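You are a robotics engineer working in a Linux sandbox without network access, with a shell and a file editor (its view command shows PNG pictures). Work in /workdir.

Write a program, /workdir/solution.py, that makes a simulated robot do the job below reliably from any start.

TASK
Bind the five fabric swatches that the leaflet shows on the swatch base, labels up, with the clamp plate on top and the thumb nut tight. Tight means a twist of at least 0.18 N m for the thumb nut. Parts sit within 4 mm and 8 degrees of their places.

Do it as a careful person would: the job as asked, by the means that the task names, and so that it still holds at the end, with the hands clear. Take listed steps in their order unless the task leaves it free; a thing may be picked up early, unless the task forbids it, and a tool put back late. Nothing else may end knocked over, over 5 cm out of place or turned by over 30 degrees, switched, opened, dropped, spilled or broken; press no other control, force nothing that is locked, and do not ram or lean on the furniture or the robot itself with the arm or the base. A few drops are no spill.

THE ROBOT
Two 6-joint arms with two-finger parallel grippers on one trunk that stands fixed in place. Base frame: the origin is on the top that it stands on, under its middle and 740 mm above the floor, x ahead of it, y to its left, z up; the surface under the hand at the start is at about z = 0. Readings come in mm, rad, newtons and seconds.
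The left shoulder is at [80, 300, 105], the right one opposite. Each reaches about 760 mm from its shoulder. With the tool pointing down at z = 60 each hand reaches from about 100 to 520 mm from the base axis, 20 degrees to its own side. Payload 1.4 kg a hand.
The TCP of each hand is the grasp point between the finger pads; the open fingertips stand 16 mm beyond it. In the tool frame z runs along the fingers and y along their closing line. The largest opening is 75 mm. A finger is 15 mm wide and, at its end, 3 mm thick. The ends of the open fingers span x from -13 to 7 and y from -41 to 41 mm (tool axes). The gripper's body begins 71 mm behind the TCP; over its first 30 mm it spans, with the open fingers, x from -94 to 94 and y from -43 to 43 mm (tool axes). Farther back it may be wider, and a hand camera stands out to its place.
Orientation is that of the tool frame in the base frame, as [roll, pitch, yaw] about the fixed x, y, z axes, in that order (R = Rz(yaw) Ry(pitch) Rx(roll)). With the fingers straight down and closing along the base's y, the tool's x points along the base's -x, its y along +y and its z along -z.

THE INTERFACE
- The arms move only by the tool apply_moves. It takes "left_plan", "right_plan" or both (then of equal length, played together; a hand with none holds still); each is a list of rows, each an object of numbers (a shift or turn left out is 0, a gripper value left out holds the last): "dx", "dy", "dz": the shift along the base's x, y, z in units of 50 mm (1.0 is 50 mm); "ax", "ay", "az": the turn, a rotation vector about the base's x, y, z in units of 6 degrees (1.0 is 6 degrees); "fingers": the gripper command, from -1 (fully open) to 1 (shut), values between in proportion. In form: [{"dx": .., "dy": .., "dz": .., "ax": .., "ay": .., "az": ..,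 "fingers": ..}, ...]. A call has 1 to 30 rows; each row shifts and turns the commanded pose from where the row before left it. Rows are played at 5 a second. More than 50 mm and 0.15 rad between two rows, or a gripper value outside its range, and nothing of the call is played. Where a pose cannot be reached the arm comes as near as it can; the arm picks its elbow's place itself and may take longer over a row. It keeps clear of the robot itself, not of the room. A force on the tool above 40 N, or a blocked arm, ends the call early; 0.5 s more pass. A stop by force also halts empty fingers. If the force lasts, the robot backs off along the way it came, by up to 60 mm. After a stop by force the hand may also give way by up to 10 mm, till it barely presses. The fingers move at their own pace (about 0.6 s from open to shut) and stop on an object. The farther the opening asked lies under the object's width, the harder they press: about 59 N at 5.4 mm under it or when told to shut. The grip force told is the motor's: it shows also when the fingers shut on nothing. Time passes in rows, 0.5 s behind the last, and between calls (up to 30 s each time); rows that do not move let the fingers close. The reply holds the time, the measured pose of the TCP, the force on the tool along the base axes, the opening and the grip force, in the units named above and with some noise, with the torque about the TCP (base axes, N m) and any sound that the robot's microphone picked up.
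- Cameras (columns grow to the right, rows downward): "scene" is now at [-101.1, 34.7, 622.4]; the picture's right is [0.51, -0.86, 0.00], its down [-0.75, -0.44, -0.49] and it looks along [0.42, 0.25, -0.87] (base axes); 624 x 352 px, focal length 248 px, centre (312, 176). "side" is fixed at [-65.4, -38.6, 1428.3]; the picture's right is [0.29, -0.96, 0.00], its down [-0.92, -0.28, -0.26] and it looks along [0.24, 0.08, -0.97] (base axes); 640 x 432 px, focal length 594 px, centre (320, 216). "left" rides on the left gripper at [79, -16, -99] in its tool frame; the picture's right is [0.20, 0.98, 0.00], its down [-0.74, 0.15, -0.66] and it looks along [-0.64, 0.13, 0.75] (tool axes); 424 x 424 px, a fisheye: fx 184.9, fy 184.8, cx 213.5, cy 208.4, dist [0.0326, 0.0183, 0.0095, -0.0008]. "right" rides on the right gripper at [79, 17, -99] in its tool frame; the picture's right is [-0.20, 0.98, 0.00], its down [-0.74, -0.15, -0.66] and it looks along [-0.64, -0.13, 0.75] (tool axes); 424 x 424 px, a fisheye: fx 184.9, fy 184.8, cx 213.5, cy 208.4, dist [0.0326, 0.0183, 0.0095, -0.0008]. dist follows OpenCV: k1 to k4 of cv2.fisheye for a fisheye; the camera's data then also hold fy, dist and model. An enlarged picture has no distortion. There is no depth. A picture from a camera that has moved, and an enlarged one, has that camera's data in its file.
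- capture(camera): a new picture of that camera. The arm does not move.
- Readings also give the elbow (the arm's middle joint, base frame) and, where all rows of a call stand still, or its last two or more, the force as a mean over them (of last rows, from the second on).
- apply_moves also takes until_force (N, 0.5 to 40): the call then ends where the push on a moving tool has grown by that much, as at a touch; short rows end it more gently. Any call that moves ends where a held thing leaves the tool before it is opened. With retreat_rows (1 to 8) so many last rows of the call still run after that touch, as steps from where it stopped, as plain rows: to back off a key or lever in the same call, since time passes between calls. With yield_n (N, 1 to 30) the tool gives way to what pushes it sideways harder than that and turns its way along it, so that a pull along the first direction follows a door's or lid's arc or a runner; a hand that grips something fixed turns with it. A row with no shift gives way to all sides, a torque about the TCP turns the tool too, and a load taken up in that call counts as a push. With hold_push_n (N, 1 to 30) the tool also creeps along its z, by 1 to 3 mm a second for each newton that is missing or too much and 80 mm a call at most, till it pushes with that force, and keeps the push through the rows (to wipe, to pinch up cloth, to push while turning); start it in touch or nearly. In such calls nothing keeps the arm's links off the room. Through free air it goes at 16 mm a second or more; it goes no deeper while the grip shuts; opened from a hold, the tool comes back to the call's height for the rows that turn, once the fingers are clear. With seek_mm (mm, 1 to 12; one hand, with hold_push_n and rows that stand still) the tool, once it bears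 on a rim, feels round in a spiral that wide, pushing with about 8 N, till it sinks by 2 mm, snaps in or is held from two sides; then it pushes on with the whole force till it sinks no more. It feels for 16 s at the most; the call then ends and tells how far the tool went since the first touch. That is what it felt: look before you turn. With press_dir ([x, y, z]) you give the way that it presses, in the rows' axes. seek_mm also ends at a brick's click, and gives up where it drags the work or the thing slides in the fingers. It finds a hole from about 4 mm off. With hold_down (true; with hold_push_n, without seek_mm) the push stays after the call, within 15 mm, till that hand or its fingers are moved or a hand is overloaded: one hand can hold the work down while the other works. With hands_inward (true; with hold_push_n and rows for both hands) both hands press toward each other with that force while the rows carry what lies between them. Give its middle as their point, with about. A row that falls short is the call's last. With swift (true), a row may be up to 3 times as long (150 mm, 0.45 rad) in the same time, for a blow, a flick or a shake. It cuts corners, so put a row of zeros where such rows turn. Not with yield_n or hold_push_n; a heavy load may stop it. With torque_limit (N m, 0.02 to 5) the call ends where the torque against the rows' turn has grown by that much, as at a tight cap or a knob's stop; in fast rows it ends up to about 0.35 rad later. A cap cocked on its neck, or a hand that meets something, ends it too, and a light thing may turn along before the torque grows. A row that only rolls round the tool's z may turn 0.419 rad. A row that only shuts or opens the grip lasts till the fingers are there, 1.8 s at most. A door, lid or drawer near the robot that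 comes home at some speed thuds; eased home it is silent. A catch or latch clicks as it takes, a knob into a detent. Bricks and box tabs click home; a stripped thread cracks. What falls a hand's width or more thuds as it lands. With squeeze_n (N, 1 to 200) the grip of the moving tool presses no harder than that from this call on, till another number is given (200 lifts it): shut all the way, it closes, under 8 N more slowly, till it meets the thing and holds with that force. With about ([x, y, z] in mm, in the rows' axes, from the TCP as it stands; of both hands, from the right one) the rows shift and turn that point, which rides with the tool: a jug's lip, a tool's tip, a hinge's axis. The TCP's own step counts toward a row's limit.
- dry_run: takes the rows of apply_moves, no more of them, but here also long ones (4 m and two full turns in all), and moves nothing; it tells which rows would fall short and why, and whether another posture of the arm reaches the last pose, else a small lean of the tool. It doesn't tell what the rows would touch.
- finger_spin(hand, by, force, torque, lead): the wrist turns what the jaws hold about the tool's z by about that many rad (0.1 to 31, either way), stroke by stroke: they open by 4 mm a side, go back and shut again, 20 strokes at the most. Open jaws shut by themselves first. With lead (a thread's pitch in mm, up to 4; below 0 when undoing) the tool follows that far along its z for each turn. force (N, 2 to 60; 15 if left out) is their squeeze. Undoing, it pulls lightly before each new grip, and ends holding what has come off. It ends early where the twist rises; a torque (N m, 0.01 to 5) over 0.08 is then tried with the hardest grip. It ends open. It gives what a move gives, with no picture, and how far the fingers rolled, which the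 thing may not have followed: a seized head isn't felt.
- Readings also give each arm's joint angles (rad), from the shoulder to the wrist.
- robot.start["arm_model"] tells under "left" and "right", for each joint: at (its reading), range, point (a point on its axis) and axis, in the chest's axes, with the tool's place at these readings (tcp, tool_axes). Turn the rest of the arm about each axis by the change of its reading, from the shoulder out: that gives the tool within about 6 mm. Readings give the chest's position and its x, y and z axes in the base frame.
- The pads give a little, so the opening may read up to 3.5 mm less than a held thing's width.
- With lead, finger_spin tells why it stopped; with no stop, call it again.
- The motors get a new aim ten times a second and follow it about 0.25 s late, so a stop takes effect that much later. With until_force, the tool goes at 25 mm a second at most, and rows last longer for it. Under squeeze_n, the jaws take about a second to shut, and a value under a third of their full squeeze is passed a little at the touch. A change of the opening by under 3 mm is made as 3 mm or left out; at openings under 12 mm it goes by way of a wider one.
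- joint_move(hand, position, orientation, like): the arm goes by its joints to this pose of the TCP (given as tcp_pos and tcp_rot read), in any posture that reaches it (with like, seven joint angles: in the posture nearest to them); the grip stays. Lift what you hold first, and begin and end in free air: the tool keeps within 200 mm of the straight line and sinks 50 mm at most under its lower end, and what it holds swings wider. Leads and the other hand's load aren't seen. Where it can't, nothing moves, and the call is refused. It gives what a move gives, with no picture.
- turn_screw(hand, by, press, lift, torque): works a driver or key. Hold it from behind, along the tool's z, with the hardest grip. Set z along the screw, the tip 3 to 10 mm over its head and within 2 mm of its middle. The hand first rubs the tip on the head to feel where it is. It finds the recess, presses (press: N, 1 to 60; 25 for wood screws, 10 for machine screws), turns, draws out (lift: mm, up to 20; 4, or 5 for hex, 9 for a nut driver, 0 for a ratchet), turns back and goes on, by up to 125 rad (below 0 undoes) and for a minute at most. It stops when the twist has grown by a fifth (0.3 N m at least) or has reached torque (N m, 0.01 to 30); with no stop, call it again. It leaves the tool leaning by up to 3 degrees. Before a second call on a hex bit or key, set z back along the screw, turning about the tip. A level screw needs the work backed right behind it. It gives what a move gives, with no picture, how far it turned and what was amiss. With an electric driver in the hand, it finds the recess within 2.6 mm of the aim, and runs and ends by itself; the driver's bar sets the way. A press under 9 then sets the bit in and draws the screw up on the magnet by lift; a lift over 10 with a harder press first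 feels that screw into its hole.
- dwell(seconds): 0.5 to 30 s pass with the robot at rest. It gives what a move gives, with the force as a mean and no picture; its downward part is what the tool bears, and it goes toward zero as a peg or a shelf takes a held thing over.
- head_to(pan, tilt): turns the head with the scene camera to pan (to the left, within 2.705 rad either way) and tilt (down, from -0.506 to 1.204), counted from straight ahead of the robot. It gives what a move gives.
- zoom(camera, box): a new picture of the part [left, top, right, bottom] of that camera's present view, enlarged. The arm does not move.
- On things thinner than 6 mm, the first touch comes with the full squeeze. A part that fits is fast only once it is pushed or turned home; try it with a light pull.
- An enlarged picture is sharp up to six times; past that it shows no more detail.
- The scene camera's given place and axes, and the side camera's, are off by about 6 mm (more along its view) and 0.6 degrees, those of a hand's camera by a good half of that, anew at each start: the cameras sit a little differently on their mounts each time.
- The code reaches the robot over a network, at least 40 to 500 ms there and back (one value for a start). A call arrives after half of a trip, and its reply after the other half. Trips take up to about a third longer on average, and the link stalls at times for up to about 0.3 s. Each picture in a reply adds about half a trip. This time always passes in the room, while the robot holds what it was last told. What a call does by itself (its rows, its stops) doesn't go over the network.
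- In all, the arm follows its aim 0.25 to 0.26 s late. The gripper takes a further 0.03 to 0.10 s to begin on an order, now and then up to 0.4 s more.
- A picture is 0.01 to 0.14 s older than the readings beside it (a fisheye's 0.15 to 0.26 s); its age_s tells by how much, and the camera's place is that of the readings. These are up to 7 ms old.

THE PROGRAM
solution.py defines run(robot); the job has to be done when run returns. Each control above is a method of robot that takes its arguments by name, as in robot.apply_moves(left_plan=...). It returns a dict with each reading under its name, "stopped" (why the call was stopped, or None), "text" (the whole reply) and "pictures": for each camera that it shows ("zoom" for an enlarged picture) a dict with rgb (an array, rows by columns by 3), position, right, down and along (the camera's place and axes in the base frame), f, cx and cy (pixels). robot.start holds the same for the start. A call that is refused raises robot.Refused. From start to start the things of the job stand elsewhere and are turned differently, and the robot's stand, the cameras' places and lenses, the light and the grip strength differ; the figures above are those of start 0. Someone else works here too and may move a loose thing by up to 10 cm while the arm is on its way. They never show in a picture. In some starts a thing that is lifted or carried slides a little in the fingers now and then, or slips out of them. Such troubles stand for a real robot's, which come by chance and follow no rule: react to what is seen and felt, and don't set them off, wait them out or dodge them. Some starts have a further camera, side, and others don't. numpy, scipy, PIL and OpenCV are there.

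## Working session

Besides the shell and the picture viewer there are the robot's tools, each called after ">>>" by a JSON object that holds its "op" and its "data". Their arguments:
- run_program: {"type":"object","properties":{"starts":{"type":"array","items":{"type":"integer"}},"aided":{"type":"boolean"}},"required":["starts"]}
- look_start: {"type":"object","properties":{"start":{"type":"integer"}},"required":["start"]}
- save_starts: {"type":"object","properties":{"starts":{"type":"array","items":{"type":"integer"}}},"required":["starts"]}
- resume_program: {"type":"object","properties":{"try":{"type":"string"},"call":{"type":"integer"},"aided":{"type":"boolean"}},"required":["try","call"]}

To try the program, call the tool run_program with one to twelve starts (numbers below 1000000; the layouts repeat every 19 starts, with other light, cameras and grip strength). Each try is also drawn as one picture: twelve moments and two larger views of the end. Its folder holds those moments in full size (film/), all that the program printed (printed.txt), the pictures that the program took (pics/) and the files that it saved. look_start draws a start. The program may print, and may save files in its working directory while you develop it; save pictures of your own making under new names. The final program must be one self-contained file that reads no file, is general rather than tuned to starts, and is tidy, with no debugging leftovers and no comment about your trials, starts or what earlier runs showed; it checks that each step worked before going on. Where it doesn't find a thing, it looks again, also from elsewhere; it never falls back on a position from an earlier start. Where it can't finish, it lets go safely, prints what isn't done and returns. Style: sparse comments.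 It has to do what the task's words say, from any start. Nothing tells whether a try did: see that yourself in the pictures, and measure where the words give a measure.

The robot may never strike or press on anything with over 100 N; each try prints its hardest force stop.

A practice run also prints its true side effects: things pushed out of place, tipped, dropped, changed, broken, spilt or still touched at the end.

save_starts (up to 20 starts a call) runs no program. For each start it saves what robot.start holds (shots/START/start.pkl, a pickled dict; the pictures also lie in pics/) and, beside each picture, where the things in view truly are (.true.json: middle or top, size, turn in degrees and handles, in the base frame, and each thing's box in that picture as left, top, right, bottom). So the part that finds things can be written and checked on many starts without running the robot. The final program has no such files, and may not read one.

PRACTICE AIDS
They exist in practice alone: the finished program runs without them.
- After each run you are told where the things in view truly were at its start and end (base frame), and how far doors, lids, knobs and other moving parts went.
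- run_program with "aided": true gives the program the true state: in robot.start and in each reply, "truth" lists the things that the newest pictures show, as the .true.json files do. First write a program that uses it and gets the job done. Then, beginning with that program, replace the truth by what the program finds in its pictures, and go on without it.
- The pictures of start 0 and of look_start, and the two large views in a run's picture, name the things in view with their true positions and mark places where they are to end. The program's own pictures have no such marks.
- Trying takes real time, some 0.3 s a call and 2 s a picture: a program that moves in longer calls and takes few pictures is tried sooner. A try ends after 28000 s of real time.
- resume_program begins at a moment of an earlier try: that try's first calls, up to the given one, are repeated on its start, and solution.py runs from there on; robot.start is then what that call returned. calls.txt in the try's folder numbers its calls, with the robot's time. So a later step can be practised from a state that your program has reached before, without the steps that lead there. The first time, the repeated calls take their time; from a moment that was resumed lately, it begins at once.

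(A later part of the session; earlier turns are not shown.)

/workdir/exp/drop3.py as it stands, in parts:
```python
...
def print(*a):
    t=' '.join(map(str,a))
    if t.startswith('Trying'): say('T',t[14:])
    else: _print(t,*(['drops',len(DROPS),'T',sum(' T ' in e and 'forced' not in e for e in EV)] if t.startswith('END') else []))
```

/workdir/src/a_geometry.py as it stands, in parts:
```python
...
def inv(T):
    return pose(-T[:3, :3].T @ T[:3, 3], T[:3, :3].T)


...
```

```bash
cd /workdir; cat src/e_body.py; sed -n 1,180p src/b_things.py
```

```text
# ---------------------------------------------------------------- moving and looking

def rows(path):
    steps = [np.r_[(B[:3, 3] - A[:3, 3]) / 50, rotvec(B @ inv(A)) / (6 * DEG)] for A, B in zip(path, path[1:])]
    return [dict(zip(("dx", "dy", "dz", "ax", "ay", "az"), step.round(5).tolist())) for step in steps]


class Body:
    """Leads the arms and takes pictures. Goals are true poses; the world turns them into poses as read."""

    def __init__(self, robot, world):
        self.robot, self.world, self.read = robot, world, {}
        self.note(robot.start)
        self.aim = dict(self.read)
        self.trim = np.zeros(3)
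        self.whole = {}

    def note(self, reply):
        self.reply = reply
        for hand in SIDE:
            turn = Rotation.from_euler("xyz", reply[hand + "_tcp_rot"]).as_matrix()
            self.read[hand] = pose(reply[hand + "_tcp_pos"], turn)
            q, exact = np.delete(reply[hand + "_joint angles"], 2), inverse(hand, self.read[hand])
            self.world.q[hand] = trail(self.world.q.get(hand, q), exact if abs(exact - q).max() < 0.01 else q)
            self.world.width[hand] = reply[hand + "_width"]

    def play(self, paths, rest=2, **options):
        """Leads each hand's aim through its list of poses as read. Returns why it was stopped, if it was."""
        length = max(map(len, paths.values())) + rest
        plans = {hand + "_plan": rows([self.aim[hand]] + path + path[-1:] * (length - len(path)))
                 for hand, path in paths.items()}
        for k in range(0, length, 30):
            self.note(self.robot.apply_moves(**{key: plan[k:k + 30] for key, plan in plans.items()}, **options))
            if self.reply["stopped"] or "out of reach" in self.reply["text"]:
                self.aim.update({hand: self.read[hand] for hand in paths})
                if not self.reply["stopped"]:
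                    raise FellShort("the arm falls short")
                return self.reply["stopped"]
            self.aim.update({hand: path[min(k + 30, len(path)) - 1] for hand, path in paths.items()})
        return None

    def move(self, paths, rest=2):
        stopped = self.play(paths, rest)
        if stopped:
            raise Failed(stopped)

    def reaches(self, hand, stops):
        """Whether the arm can take all these joint angles without meeting the robot's body."""
        lead = np.linspace(self.world.q[hand], stops[0], 7)[1:]
        plan = rows([self.aim[hand], *forward(hand, np.vstack([lead, stops]))])
        short = re.search(r"(\d+) \(row \d+: (.*)", self.robot.dry_run(**{hand + "_plan": plan})["text"])
        return not short or int(short[1]) <= len(lead) or "other arm" in short[2]

    def as_read(self, hand, T):
        q = self.world.joints(hand, T)
        if not np.isfinite(q).all():
            raise FellShort("a pose is out of reach")
        return forward(hand, q)

    def straight(self, hand, goal, step):
        way, turn = apart(goal, self.aim[hand])
        n = math.ceil(max(way / step, turn / min(0.12, 0.012 * step), 1))
        return [between(self.aim[hand], goal, (k + 1) / n) for k in range(n)]

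    def line(self, hand, T, step=12, rest=2):
        self.move({hand: self.straight(hand, shifted(self.as_read(hand, T), self.trim), step)}, rest)

    def swing(self, hand, route, step=32):
        """Poses as read along straight lines between the route's joint angles."""
        path = []
        for a, b in zip(route, route[1:]):
            fine = forward(hand, np.linspace(a, b, 41))
            shift = norm(np.diff(fine[:, :3, 3], axis=0)).max() * 40
            n = math.ceil(max(shift / step, norm(rotvec(fine[1] @ inv(fine[0]))) * 40 / (0.0038 * step), 1))
            path += list(forward(hand, np.linspace(a, b, n + 1)[1:]))
        return self.straight(hand, path[0], 45) + path[1:]

    def follow(self, hand, route):
        """Goes through free air along a route, and makes up for any shortfall at its end."""
        goal, self.trim = forward(hand, route[-1]), np.zeros(3)
        self.move({hand: self.swing(hand, route)}, 3)
        for _ in range(2):
            if close(goal, self.read[hand], 6, 2.5):
                return
            self.aim[hand] = self.read[hand]
            self.move({hand: self.straight(hand, goal, 15)}, 3)
        if norm(self.read[hand][:3, 3] - goal[:3, 3]) > 10:
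            raise FellShort("the arm falls short")

    def steer(self, hand, goal, heights, point):
        """Comes down to a goal by those heights over it and trims out the sticky joints' lag at a point of the tool.

        Returns what is left of the error; it ends early where something holds the tool up.
        """
        for k, height in enumerate(heights):
            self.line(hand, shifted(goal, (0, 0, height)), 5, 0)
            error = apply(goal, point) + (0, 0, height) - apply(self.world.tool(hand), point)
            if k > 1 and error[2] < -5.5:
                break
            if 0 < k < len(heights) - 1:
                self.trim = np.clip(self.trim + error * (0.7, 0.7, 0.5), -8, 8)
        return error

    def fingers(self, hand, width, **options):
        row = {"fingers": float(np.clip(1 - 2 * width / OPEN, -1, 1))}
        self.note(self.robot.apply_moves(**{hand + "_plan": [row, {}]}, **options))
        return self.world.width[hand]

    def wait(self, seconds):
        self.note(self.robot.dwell(seconds=seconds))

    def view(self, camera, window=None):
        if window is None:
            picture = self.whole[camera] = self.robot.capture(camera=camera)["pictures"][camera]
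        else:
            picture = self.robot.zoom(camera=camera, box=[int(v) for v in window])["pictures"]["zoom"]
        return View(camera, picture, self.world.q, self.world.width)

    def close_up(self, camera, points):
        """An enlarged picture of some points."""
        view = View(camera, self.whole[camera], self.world.q, self.world.width)
        view.q = dict(self.world.q)
        pixels = np.clip(view.project(apply(inv(self.world.eye(view)), points)), 0, view.size)
        half = np.clip(np.ptp(pixels, axis=0).max() / 2 + 8, 65 if camera in SIDE else 45, 120)
        middle = np.clip((pixels.max(0) + pixels.min(0)) / 2, half, view.size - half)
        return self.view(camera, [*middle - half, *middle + half])


# ---------------------------------------------------------------- the things

ORDER = ["blue", "green", "orange", "brown", "cream", "plate"]
THICK = 10.0
BASE_TOP = 18.0
POSTS = [(0.0, 87.0), (30.0, 76.0)]
POST_RADIUS = 3.0
NUT_HEIGHT = 14.0
PITCH = 1.0


def level(name):
    """The height of a part's underside in the finished stack."""
    return BASE_TOP + THICK * (ORDER + ["nut"]).index(name)


def seats(name):
    """The turns that leave a part as it is."""
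    if name == "nut":
        return [flat(0, 0, yaw) for yaw in np.arange(0, 360, 20) * DEG]
    return [np.eye(4)] + [flat(30, 0, math.pi)] * (name == "plate")


def line(a, b, step, brighter=0):
    """Points and directions along an edge; brighter is 1 or -1 where its left or right side is known to be so."""
    a, b = np.array(a, float), np.array(b, float)
    n = max(2, int(norm(b - a) / step))
    return a + np.outer((np.arange(n) + 0.5) / n, b - a), np.tile((b - a) / norm(b - a), (n, 1)), np.full(n, brighter)


def ring(x, z, radius, step):
    n = int(np.clip(2 * math.pi * radius / step, 8, 40))
    a = np.arange(n) * 2 * math.pi / n
    return (np.column_stack([x + radius * np.cos(a), radius * np.sin(a), np.full(n, z)]),
            np.column_stack([np.sin(a), -np.cos(a), np.zeros(n)]), np.zeros(n))


def flanks(x, radius, z0, z1, eye, step):
    toward = math.atan2(eye[1], eye[0] - x)
    spread = math.acos(min(1.0, radius / math.hypot(eye[0] - x, eye[1])))
    ends = [(x + radius * math.cos(a), radius * math.sin(a)) for a in (toward + spread, toward - spread)]
    return [line((*ends[0], z1), (*ends[0], z0), step), line((*ends[1], z0), (*ends[1], z1), step)]


class Block:
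    """A flat box. Its edges() are the lines that a camera at eye sees, as points and directions."""
    periods = 2
    rounding = 0.0
    gloss = 1.0

    def __init__(self, x0, x1, half, height, colour):
        self.lo, self.hi = np.array([x0, -half, 0.0]), np.array([x1, half, height])
        self.colour, self.pale = np.array(colour), colour[0] > -0.25
        self.middle = (self.lo + self.hi) / 2
        self.shape = Shape(corners(self.lo, self.hi), 12)
        self.solids = [self.shape.solid]
        xs, ys = np.linspace(x0, x1, math.ceil((x1 - x0) / 20) + 1), np.linspace(-half, half, math.ceil(half / 12) + 1)
        self.footprint = np.array(list(itertools.product(xs, ys, [3])))

    def outline(self):
        (x0, y0, _), (x1, y1, _) = self.lo, self.hi
        return np.array([(x0, y0), (x0, y1), (x1, y1), (x1, y0)])

    def edges(self, eye, pixel):
        out, top, step = [], self.hi[2], max(2.5, 7 * pixel)
        points = self.outline()
        for a, b in zip(points, np.roll(points, -1, 0)):
            along = (b - a) / norm(b - a)
            a, b, outward = a + 2 * along, b - 2 * along, np.array([-along[1], along[0]])
            facing = (eye[:2] - a) @ outward
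            side = top * facing / norm(eye - (*(a + b) / 2, top)) / pixel

            def rim(z, rise, brighter=0):
                """The line on a rounded edge along which the surface looks up by that angle."""
                inset = self.rounding * (1 - math.cos(rise)) * outward
                z += self.rounding * (math.sin(rise) - (1 if z else -1))
                return line((*a - inset, z), (*b - inset, z), step, brighter)

            grazing = math.atan2(-facing, eye[2] - top)
            if side > 6:
                out += [rim(0, grazing), rim(top, math.pi / 4)]
            elif side > 0 and not self.pale:
                out.append(rim(0, grazing, 1))
            else:
                out.append(rim(top, math.pi / 4, -1) if side > 0.7 else rim(top, grazing))
        return out


class Swatch(Block):
    periods = 1

    def __init__(self, length, colour):
        super().__init__(-20, length - 20, 28, THICK, colour)
        self.label = self.hi[0] - 12

    def edges(self, eye, pixel):
        out, step = super().edges(eye, pixel), max(2.0, 5 * pixel)
        out += [ring(x, THICK + 0.2, radius, step) for radius, coarsest in ((3.45, 0.9), (6.6, 0.45))
                for x, _ in POSTS if pixel < coarsest]
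        if pixel < 1.0:
            a, b = self.label - 6.05, self.label + 6.05
            out += [line((a, -14, THICK), (a, 14, THICK), step), line((b, 14, THICK), (b, -14, THICK), step)]
        return out


class Plate(Block):
    def __init__(self, colour):
        super().__init__(-20, 50, 28, THICK, colour)

    def edges(self, eye, pixel):
        holes = [ring(x, THICK, 3.65, max(1.5, 5 * pixel)) for x, _ in POSTS]
        return super().edges(eye, pixel) + (holes if pixel < 0.9 else [])


class Base(Block):
    periods = 1
    rounding = 2.0

    def __init__(self, colour):
        super().__init__(-35, 220, 47, BASE_TOP, colour)
        self.solids += [prism(x, 0, POST_RADIUS, BASE_TOP, top) for x, top in POSTS]

    def edges(self, eye, pixel):
        out = super().edges(eye, pixel)
        if pixel < 0.8:
            for x, top in POSTS:
                out += flanks(x, POST_RADIUS - 0.1, BASE_TOP + 6, top - 3, eye, max(3.0, 5 * pixel))
                points, ways, signs = ring(x, top - 1.1, POST_RADIUS - 0.1, max(0.8, 2.5 * pixel))
                far = (points[:, :2] - (x, 0)) @ (eye[:2] - (x, 0)) < 0
                out.append((points[far], ways[far], signs[far]))
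        return out


class Nut(Block):
    periods = 0
    gloss = 1.7

    def __init__(self, colour):
        super().__init__(-13, 13, 13, NUT_HEIGHT, colour)
        self.solids = [prism(0, 0, 12.2, 0, NUT_HEIGHT)]
        self.head, self.hub = prism(0, 0, 12.2, 4, NUT_HEIGHT), prism(0, 0, 7.8, 0, 4)

    def edges(self, eye, pixel):
        step, rise = max(1.5, 4 * pixel), (eye[2] - 7) / norm(eye[:2])
        arcs = [(4.1, 12.7, eye[2] > 4), (NUT_HEIGHT - 0.6, 12.7, eye[2] < 14)] + [(0, 8, True)] * int(rise < 0.5)
        out = flanks(0, 12.8, 5, NUT_HEIGHT - 2, eye, step) if norm(eye[:2]) > 26 else []
        for z, radius, near in arcs + [(0, 8, False), (4, 8, True)] * int(rise < -0.2):
            points, ways, signs = ring(0, z, radius, step)
            shown = ((points[:, :2] * (eye[:2] - points[:, :2])).sum(1) > 0) == near
            out += [(points[shown], ways[shown], signs[shown])] * int(shown.any())
        return out + [ring(0, NUT_HEIGHT * (rise > 0), 3.25, step)] * int(pixel < 0.9 and abs(rise) > 0.2)


def jaw_edges():
    """The outline of the open fingertips as the hand's own camera sees it."""
    inner = [(4, 0.66, 17.3), (-6.3, 0.66, 17.2), (-15.6, 0.62, 6.8)]
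    outer = [(5.1, 3.6, 15), (5.1, 7.55, -7)]
    return [line(*np.add(ends, (0, OPEN / 2, 0)) * (1, s, 1), 0.8)
            for s in (1, -1) for ends in (inner[:2], inner[1:], outer)]


# Colours are relative to the table's: brightness, red over green and blue over green, as logarithms.
THINGS = {
    "pink book": Block(-105, 105, 74, 18, (-0.32, 0.36, 0.02)),
    "brown book": Block(-105, 105, 74, 18, (-0.98, 0.26, -0.19)),
    "base": Base((-0.18, 0.08, -0.19)),
    "blue": Swatch(210, (-0.86, -0.14, 0.29)),
    "green": Swatch(185, (-0.73, -0.14, -0.42)),
    "orange": Swatch(160, (-0.71, 0.53, -0.43)),
    "purple": Swatch(160, (-0.74, 0.37, 0.33)),
    "brown": Swatch(135, (-0.65, 0.17, -0.14)),
    "cream": Swatch(110, (-0.07, 0.04, -0.11)),
    "grey": Swatch(110, (-0.47, -0.01, 0.05)),
    "plate": Plate((-0.96, 0.32, -0.22)),
    "nut": Nut((-0.65, 0.21, -0.49)),
}
LEAFLET_FACE = np.array([(0, -210, 0), (0, 210, 0), (148, 210, 265), (148, -210, 265)], float)
LEAFLET = np.vstack([LEAFLET_FACE, [(195, -210, 0), (195, 210, 0)]])
```

```bash
cd /workdir; cp solution.py tmp/final_048.py
for s in 74 75 76 77 78 79 80 81 82 83 84 85; do echo -n "$s: "; tail -12 runs/048_start$s/calls.txt | awk '{printf "%s:%s ", $1, substr($4,1,2)}'; echo; done
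cat > solution.py <<'E'
import numpy as np
from scipy.spatial.transform import Rotation
def run(robot):
    r=robot.start
    h=min(('left','right'),key=lambda h:r[h+'_width'])
    def go(rows,**k):
        return robot.apply_moves(**{h+'_plan':rows},**k)
    def yaw(r,R0): return np.degrees((Rotation.from_euler('xyz',r[h+'_tcp_rot'])*R0.inv()).as_rotvec()[2])
    R0=Rotation.from_euler('xyz',r[h+'_tcp_rot'])
    print(h,'width',r[h+'_width'],'Tz at the last tightening step',r[h+'_torque'][2])
    go([{'fingers':-0.2},{},{}])
    go([{'az':1.0}]*10+[{},{}])
    free=[]
    for _ in range(4):
        r=go([{'az':-0.4},{'az':-0.4},{},{}]);free.append(r[h+'_torque'][2])
    f=float(np.median(free[1:]));print('free',free)
    r=go([{'fingers':1},{},{}],squeeze_n=200);print('regrip width',r[h+'_width'],'Tz',r[h+'_torque'][2])
    out=[]
    for _ in range(20):
        r=go([{'az':-0.2},{},{}]);t=r[h+'_torque'][2]-f;out.append('%.1f:%.2f'%(yaw(r,R0),t))
        if t>=0.20: break
    print('turn:twist',*out)
    go([{'fingers':-0.2},{},{}]);go([{'dz':0.3}]*4+[{},{}])
    robot.capture(camera='scene');robot.capture(camera=h)
E
```

```text
74: 715:ap 716:ap 717:ap 718:ap 719:ap 720:zo 721:dw 722:ap 723:dw 724:ap 725:ap 726:zo 
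75: 937:ap 938:ap 939:ap 940:ap 941:ap 942:ap 943:zo 944:dw 945:ap 946:ap 947:dw 948:zo 
76: 827:ap 828:ap 829:ap 830:ap 831:ap 832:ap 833:zo 834:dw 835:ap 836:ap 837:dw 838:zo 
77: 804:ap 805:ap 806:ap 807:ap 808:ap 809:zo 810:dw 811:ap 812:ap 813:ap 814:dw 815:zo 
78: 619:ap 620:ap 621:ap 622:ap 623:zo 624:dw 625:ap 626:ap 627:ap 628:ap 629:dw 630:zo 
79: 668:ap 669:ap 670:ap 671:ap 672:ap 673:zo 674:dw 675:ap 676:ap 677:ap 678:dw 679:zo 
80: 669:ap 670:ap 671:ap 672:ap 673:ap 674:ap 675:zo 676:dw 677:ap 678:ap 679:dw 680:zo 
81: 956:ap 957:ap 958:ap 959:ap 960:ap 961:ap 962:zo 963:dw 964:ap 965:ap 966:dw 967:zo 
82: 735:ap 736:ap 737:ap 738:ap 739:ap 740:ap 741:zo 742:dw 743:ap 744:ap 745:dw 746:zo 
83: 588:ap 589:ap 590:ap 591:ap 592:ap 593:zo 594:dw 595:ap 596:ap 597:ap 598:dw 599:zo 
84: 943:ap 944:ap 945:ap 946:ap 947:ap 948:ap 949:zo 950:dw 951:ap 952:ap 953:dw 954:zo 
85: 854:ap 855:ap 856:ap 857:ap 858:zo 859:dw 860:ap 861:dw 862:ap 863:ap 864:ap 865:zo 
```

>>> {"op": "resume_program", "data": {"try": "048_start74", "call": 717}}

```text
start 74: the program ran to its end; ended at 1053 s after 20 calls; force stops 0; side effects: none; picture: runs/049_start74/film.png
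truly, at the start (base frame, mm): swatch base middle [401.0, -23.0, 44.0], turned 97.0 degrees; blue swatch middle [309.0, -298.0, 5.0], turned 92.0 degrees; green swatch middle [140.0, 60.0, 5.0], turned 171.0 degrees; orange swatch middle [268.0, 286.0, 5.0], turned -80.0 degrees; brown swatch middle [489.0, -247.0, 5.0], turned -170.0 degrees; cream swatch middle [368.0, 154.0, 5.0], turned 89.0 degrees; clamp plate middle [458.0, -405.0, 5.0], turned 123.0 degrees; thumb nut middle [181.0, -438.0, 7.0], turned -138.0 degrees; purple swatch middle [354.0, -220.0, 5.0], turned 90.0 degrees; grey swatch middle [354.0, 400.0, 5.0], turned 90.0 degrees; brown catalogue middle [414.0, 555.0, 9.0], turned -86.0 degrees; pink catalogue middle [404.0, -555.0, 9.0], turned -93.0 degrees; leaflet middle [666.0, 7.0, 133.0], turned -92.0 degrees
truly, at the end (base frame, mm): swatch base middle [398.0, -22.0, 44.0], turned 97.0 degrees; blue swatch middle [391.0, -23.0, 23.0], turned 97.0 degrees; green swatch middle [379.0, -23.0, 33.0], turned 97.0 degrees; orange swatch middle [366.0, -26.0, 43.0], turned 97.0 degrees; brown swatch middle [354.0, -27.0, 53.0], turned 97.0 degrees; cream swatch middle [342.0, -28.0, 63.0], turned 97.0 degrees; clamp plate middle [321.0, -31.0, 73.0], turned 97.0 degrees; thumb nut middle [306.0, -32.0, 85.0], turned 157.0 degrees; purple swatch middle [354.0, -220.0, 5.0], turned 90.0 degrees; grey swatch middle [354.0, 400.0, 5.0], turned 90.0 degrees; brown catalogue middle [414.0, 555.0, 9.0], turned -86.0 degrees; leaflet middle [666.0, 7.0, 133.0], turned -92.0 degrees
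right width 24.5 Tz at the last tightening step 0.41
free [0.04, 0.05, 0.05, 0.02]
regrip width 24.8 Tz -0.02
turn:twist 12.2:0.17 11.4:0.12 10.4:0.13 8.8:0.14 7.2:0.06 6.1:0.08 5.4:0.12 4.2:0.12 3.5:0.25
```

>>> {"op": "resume_program", "data": {"try": "048_start78", "call": 620}}

```text
start 78: the program ran to its end; ended at 846 s after 16 calls; force stops 0; side effects: none; picture: runs/050_start78/film.png
truly, at the start (base frame, mm): swatch base middle [360.0, 34.0, 44.0], turned -93.0 degrees; blue swatch middle [389.0, -299.0, 5.0], turned -93.0 degrees; green swatch middle [275.0, 149.0, 5.0], turned -91.0 degrees; orange swatch middle [405.0, 357.0, 5.0], turned -95.0 degrees; brown swatch middle [363.0, -74.0, 5.0], turned -83.0 degrees; cream swatch middle [279.0, 253.0, 5.0], turned -86.0 degrees; clamp plate middle [104.0, -116.0, 5.0], turned 144.0 degrees; purple swatch middle [354.0, -170.0, 5.0], turned 90.0 degrees; grey swatch middle [354.0, 450.0, 5.0], turned 90.0 degrees; pink catalogue middle [404.0, -505.0, 9.0], turned -93.0 degrees; brown catalogue middle [414.0, 605.0, 9.0], turned -86.0 degrees; leaflet middle [634.0, -22.0, 133.0], turned -81.0 degrees
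truly, at the end (base frame, mm): swatch base middle [231.0, 47.0, 44.0], turned -94.0 degrees; blue swatch middle [238.0, 46.0, 23.0], turned -93.0 degrees; green swatch middle [252.0, 46.0, 33.0], turned -94.0 degrees; orange swatch middle [264.0, 45.0, 43.0], turned -94.0 degrees; brown swatch middle [276.0, 45.0, 53.0], turned -94.0 degrees; cream swatch middle [289.0, 43.0, 63.0], turned -94.0 degrees; clamp plate middle [309.0, 42.0, 73.0], turned -95.0 degrees; thumb nut middle [324.0, 41.0, 85.0], turned 162.0 degrees; purple swatch middle [354.0, -170.0, 5.0], turned 90.0 degrees; leaflet middle [634.0, -22.0, 133.0], turned -81.0 degrees; pink catalogue middle [404.0, -505.0, 9.0], turned -93.0 degrees; grey swatch middle [354.0, 450.0, 5.0], turned 90.0 degrees
left width 24.1 Tz at the last tightening step 0.49
free [0.08, 0.07, 0.07, 0.04]
regrip width 24.5 Tz 0.11
turn:twist 38.0:0.12 37.2:0.18 35.9:0.15 34.5:0.10 33.5:0.20
```

>>> {"op": "resume_program", "data": {"try": "048_start83", "call": 590}}

```text
start 83: the program ran to its end; ended at 846 s after 20 calls; force stops 0; side effects: none; picture: runs/051_start83/film.png
truly, at the start (base frame, mm): swatch base middle [368.0, 3.0, 44.0], turned -91.0 degrees; blue swatch middle [481.0, -178.0, 5.0], turned 179.0 degrees; green swatch middle [174.0, 176.0, 5.0], turned -158.0 degrees; orange swatch middle [354.0, 321.0, 5.0], turned -91.0 degrees; brown swatch middle [304.0, -120.0, 5.0], turned -99.0 degrees; cream swatch middle [425.0, 178.0, 5.0], turned -87.0 degrees; clamp plate middle [525.0, -383.0, 5.0], turned 57.0 degrees; thumb nut middle [361.0, -282.0, 7.0], turned -98.0 degrees; purple swatch middle [354.0, -220.0, 5.0], turned 90.0 degrees; grey swatch middle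 [354.0, 400.0, 5.0], turned 90.0 degrees; brown catalogue middle [414.0, 555.0, 9.0], turned -86.0 degrees; pink catalogue middle [404.0, -555.0, 9.0], turned -93.0 degrees; leaflet middle [649.0, 62.0, 133.0], turned -91.0 degrees
truly, at the end (base frame, mm): swatch base middle [241.0, 14.0, 44.0], turned -84.0 degrees; blue swatch middle [249.0, 14.0, 23.0], turned -83.0 degrees; green swatch middle [261.0, 16.0, 33.0], turned -83.0 degrees; orange swatch middle [274.0, 17.0, 43.0], turned -82.0 degrees; brown swatch middle [287.0, 19.0, 53.0], turned -83.0 degrees; cream swatch middle [298.0, 20.0, 63.0], turned -83.0 degrees; clamp plate middle [319.0, 23.0, 73.0], turned 98.0 degrees; thumb nut middle [333.0, 24.0, 85.0], turned -163.0 degrees; purple swatch middle [354.0, -220.0, 5.0], turned 90.0 degrees; leaflet middle [649.0, 62.0, 133.0], turned -91.0 degrees; pink catalogue middle [404.0, -555.0, 9.0], turned -93.0 degrees; grey swatch middle [354.0, 400.0, 5.0], turned 90.0 degrees
left width 24.3 Tz at the last tightening step 0.5
free [0.1, 0.07, 0.08, 0.11]
regrip width 25.0 Tz 0.02
turn:twist 41.4:0.14 40.6:0.17 38.9:0.09 37.7:0.07 35.8:-0.04 35.0:0.05 34.6:0.15 33.4:0.19 32.3:0.27
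```

```bash
cd /workdir; cp tmp/final_048.py solution.py; cmp solution.py runs/048_start74/solution.py && cat src/[a-y]_*.py | cmp - solution.py && python3 -m py_compile solution.py && python3 tools/lint.py; echo restored; head -30 solution.py; grep -n "#" solution.py | cut -c1-150
```

```text
restored
"""Binds five swatches on the swatch base, lays the clamp plate on top and tightens the thumb nut.

Lengths are in mm. Every part has its frame on its underside, at the hole for the threaded post,
with x toward the label, so that all frames line up in the finished stack.
"""
import contextlib
import itertools
import math
import re
from functools import partial

import cv2
import numpy as np
from scipy.ndimage import binary_fill_holes
from scipy.optimize import linprog
from scipy.spatial import ConvexHull
from scipy.spatial.transform import Rotation

SIDE = {"left": 1, "right": -1}
DEG = math.pi / 180


class Failed(Exception):
    """A step did not work."""


class FellShort(Failed):
    """The arm could not reach a pose."""


35:# ---------------------------------------------------------------- geometry
169:# ---------------------------------------------------------------- the arm
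262:# ---------------------------------------------------------------- the things
423:# Colours are relative to the table's: brightness, red over green and blue over green, as logarithms.
442:# ---------------------------------------------------------------- pictures
536:# ---------------------------------------------------------------- what is where
838:# ---------------------------------------------------------------- finding things
1063:# ---------------------------------------------------------------- moving and looking
1191:# ---------------------------------------------------------------- planning
1577:# ---------------------------------------------------------------- the job
1597:    # ------------------------------------------------------------ looking
1740:    # ------------------------------------------------------------ moving
1776:    # ------------------------------------------------------------ taking and putting down
1916:    # ------------------------------------------------------------ binding
2070:    # ------------------------------------------------------------ the nut
2159:    # ------------------------------------------------------------ the whole
```

```bash
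cd /workdir; for s in 74 78 79 80 84 85; do echo "== $s"; cat runs/048_start$s/printed.txt; done; ls shots | tr '\n' ' '; ls runs/048_start74/pics | head -12; cat runs/048_start74/pics/$(ls runs/048_start74/pics | grep zoom.json | head -1)
```

```text
== 74
Trying again: the green part has been moved.
Trying again: stopped in row 18 (right hand): the held thing left the tool; the commanded pose is now the measured one.
Done: the swatches are bound and the nut is tight.
== 78
Trying again: stopped in row 8 (left hand): the held thing left the tool; the commanded pose is now the measured one.
Done: the swatches are bound and the nut is tight.
== 79
Trying again: the blue part is not where it was.
Trying again: stopped in row 8 (right hand): the held thing left the tool; the commanded pose is now the measured one.
Done: the swatches are bound and the nut is tight.
== 80
Trying again: stopped in row 6 (left hand): the held thing left the tool; the commanded pose is now the measured one.
Done: the swatches are bound and the nut is tight.
== 84
Trying again: stopped in row 5 (left hand): the held thing left the tool; the commanded pose is now the measured one.
Done: the swatches are bound and the nut is tight.
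== 85
Trying again: the arm falls short.
Trying again: the arm falls short.
Done: the swatches are bound and the nut is tight.
0 1 10 11 12 13 14 15 16 17 18 2 3 4 5 6 7 8 9 000_left.json
000_left.png
000_right.json
000_right.png
000_scene.json
000_scene.png
000_side.json
000_side.png
001_left.json
001_left.png
002_zoom.json
002_zoom.png
{"position": [320.6, 280.6, 215.8], "right": [-0.2084, 0.978, -0.0119], "down": [0.7312, 0.1639, 0.6621], "along": [0.6495, 0.1292, -0.7493], "f": 474.4, "cx": 218.2, "cy": 249.2, "age_s": 0.196}
```

```bash
cd /workdir; for s in 74 78 79 80 84 85; do echo "== $s"; grep -n -v "apply_moves$\|zoom$\|capture$\|dry_run$" runs/048_start$s/calls.txt | cut -c1-140 | head -12; done
python3 - <<'E'
import glob, cv2, numpy as np, os, json
rows=[]
for s in (74,78,79,80,84):
    L=[l.split() for l in open(f'runs/048_start{s}/calls.txt') if l[0].isdigit()]
    dw=[i for i,l in enumerate(L) if l[3]=='dwell'][:-2]
    fs=sorted(glob.glob(f'runs/048_start{s}/pics/*.png'), key=lambda f:int(os.path.basename(f).split('_')[0]))
    fs=[f for f in fs if not os.path.basename(f).startswith('000_')]
    pics=[i for i,l in enumerate(L) if l[3] in('zoom','capture')]
    print(s,len(fs),len(pics),[(L[i][0],L[i][1]) for i in dw])
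    d=dw[-1]
    k=sum(i<d for i in pics)
    row=[]
    for j in (k-2,k-1,k,k+1):
        im=cv2.imread(fs[j]);h,w=im.shape[:2];z=300/max(h,w);im=cv2.resize(im,None,fx=z,fy=z,interpolation=cv2.INTER_AREA)
        t=np.zeros((300,300,3),np.uint8);t[:im.shape[0],:im.shape[1]]=im
        cv2.putText(t,f'{s} {L[pics[j]][1]}s '+('before' if j<k else 'after'),(5,20),0,0.6,(0,0,255),2);row.append(t)
    rows.append(np.hstack(row))
cv2.imwrite('tmp/slips048.png',np.vstack(rows))
E
```

```text
== 74
6:6 8.2 s head_to
246:246 264.0 s dwell
611:611 736.5 s dwell
721:721 1029.8 s dwell
723:723 1033.0 s dwell
== 78
6:6 6.6 s head_to
164:164 222.1 s dwell
624:624 829.8 s dwell
629:629 841.8 s dwell
== 79
6:6 7.7 s head_to
43:43 76.7 s dwell
45:45 83.2 s head_to
86:86 114.5 s dwell
674:674 1004.6 s dwell
678:678 1015.0 s dwell
== 80
6:6 8.5 s head_to
321:321 385.7 s dwell
676:676 1021.8 s dwell
679:679 1030.2 s dwell
== 84
6:6 7.2 s head_to
216:216 213.8 s dwell
950:950 1102.5 s dwell
953:953 1110.7 s dwell
== 85
6:6 8.0 s head_to
543:543 748.0 s dwell
584:584 768.4 s dwell
859:859 1172.5 s dwell
861:861 1175.2 s dwell
74 69 69 [('246', '264.0'), ('611', '736.5')]
78 62 62 [('164', '222.1')]
79 80 80 [('43', '76.7'), ('86', '114.5')]
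80 65 65 [('321', '385.7')]
84 76 76 [('216', '213.8')]
```

View /workdir/tmp/slips048.png

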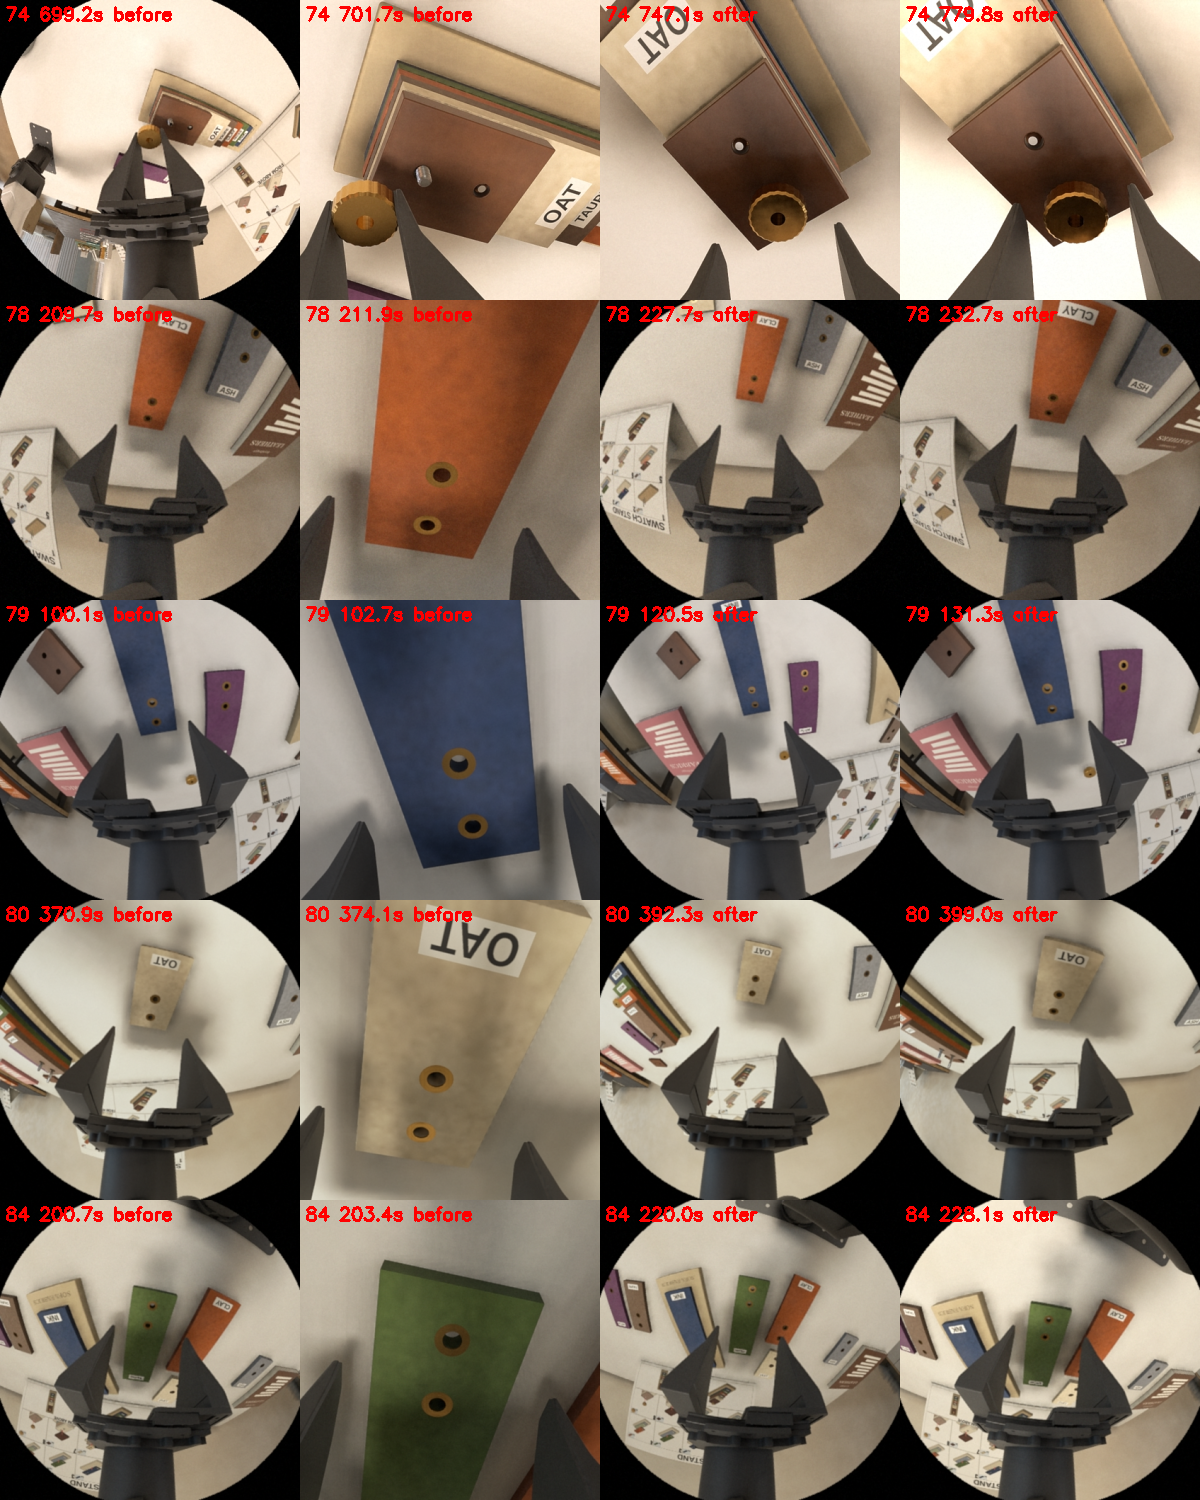

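```bash
cd /workdir; python3 - <<'E'
import glob, cv2, numpy as np, os, json
LF={74:(666,7),75:(552,135),76:(650,277),77:(665,166),78:(634,-22),79:(656,140),80:(650,160),81:(620,222),82:(613,146),83:(649,62),84:(616,153),85:(632,-27)}
tiles=[]
for s,(x,y) in LF.items():
    fs=sorted(glob.glob(f'runs/048_start{s}/film/*.png'))
    im=cv2.imread(fs[-1]);h,w=im.shape[:2]
    c=im[0:int(h*.45),int(w*.25):int(w*.75)]
    c=cv2.resize(c,(620,315),interpolation=cv2.INTER_CUBIC);cv2.putText(c,str(s),(5,25),0,0.9,(0,0,255),2);tiles.append(c)
cv2.imwrite('tmp/leaf048.png',np.vstack([np.hstack(tiles[i:i+3]) for i in (0,3,6,9)]))
E
cmp solution.py runs/048_start85/solution.py && echo same
```

```text
same
```

View /workdir/tmp/leaf048.png

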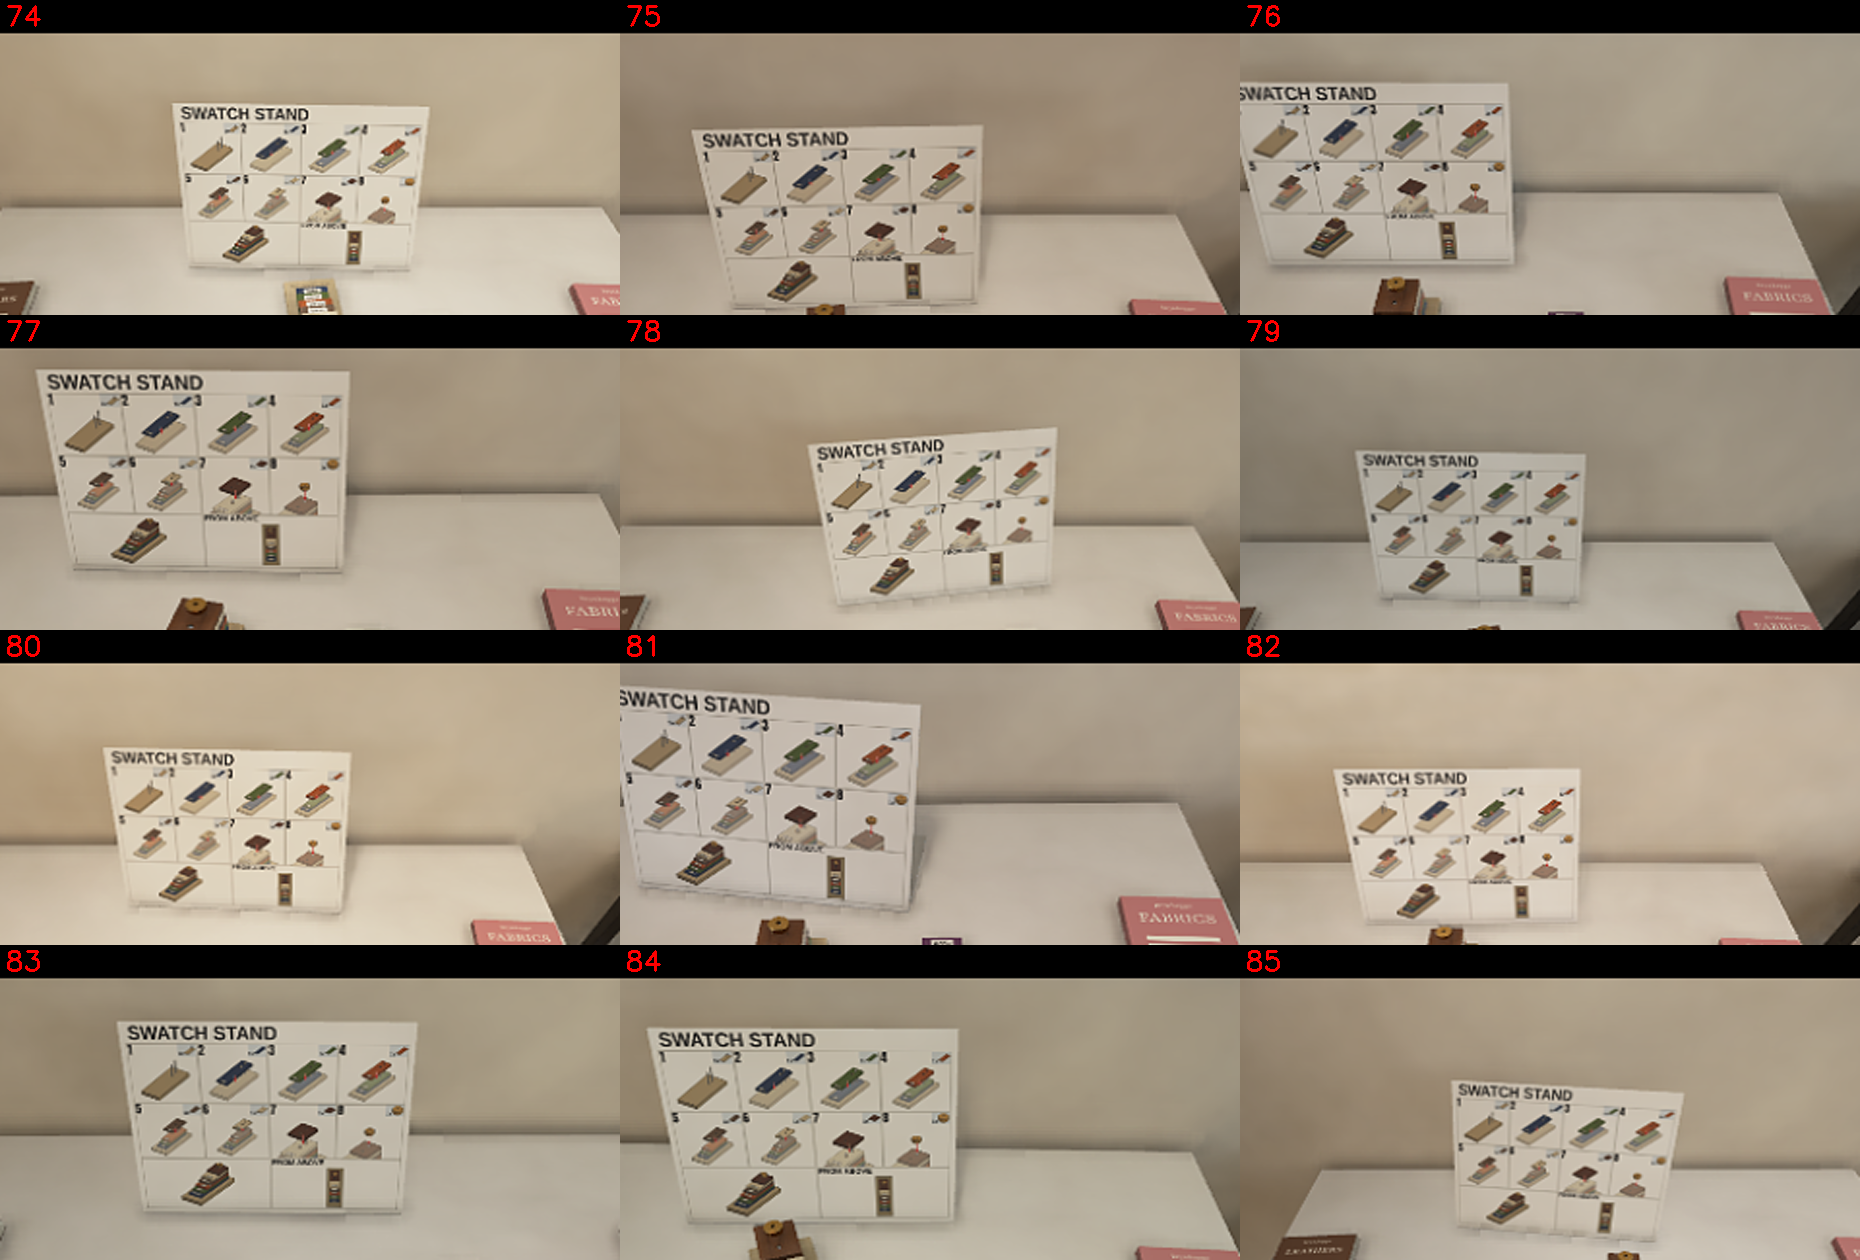

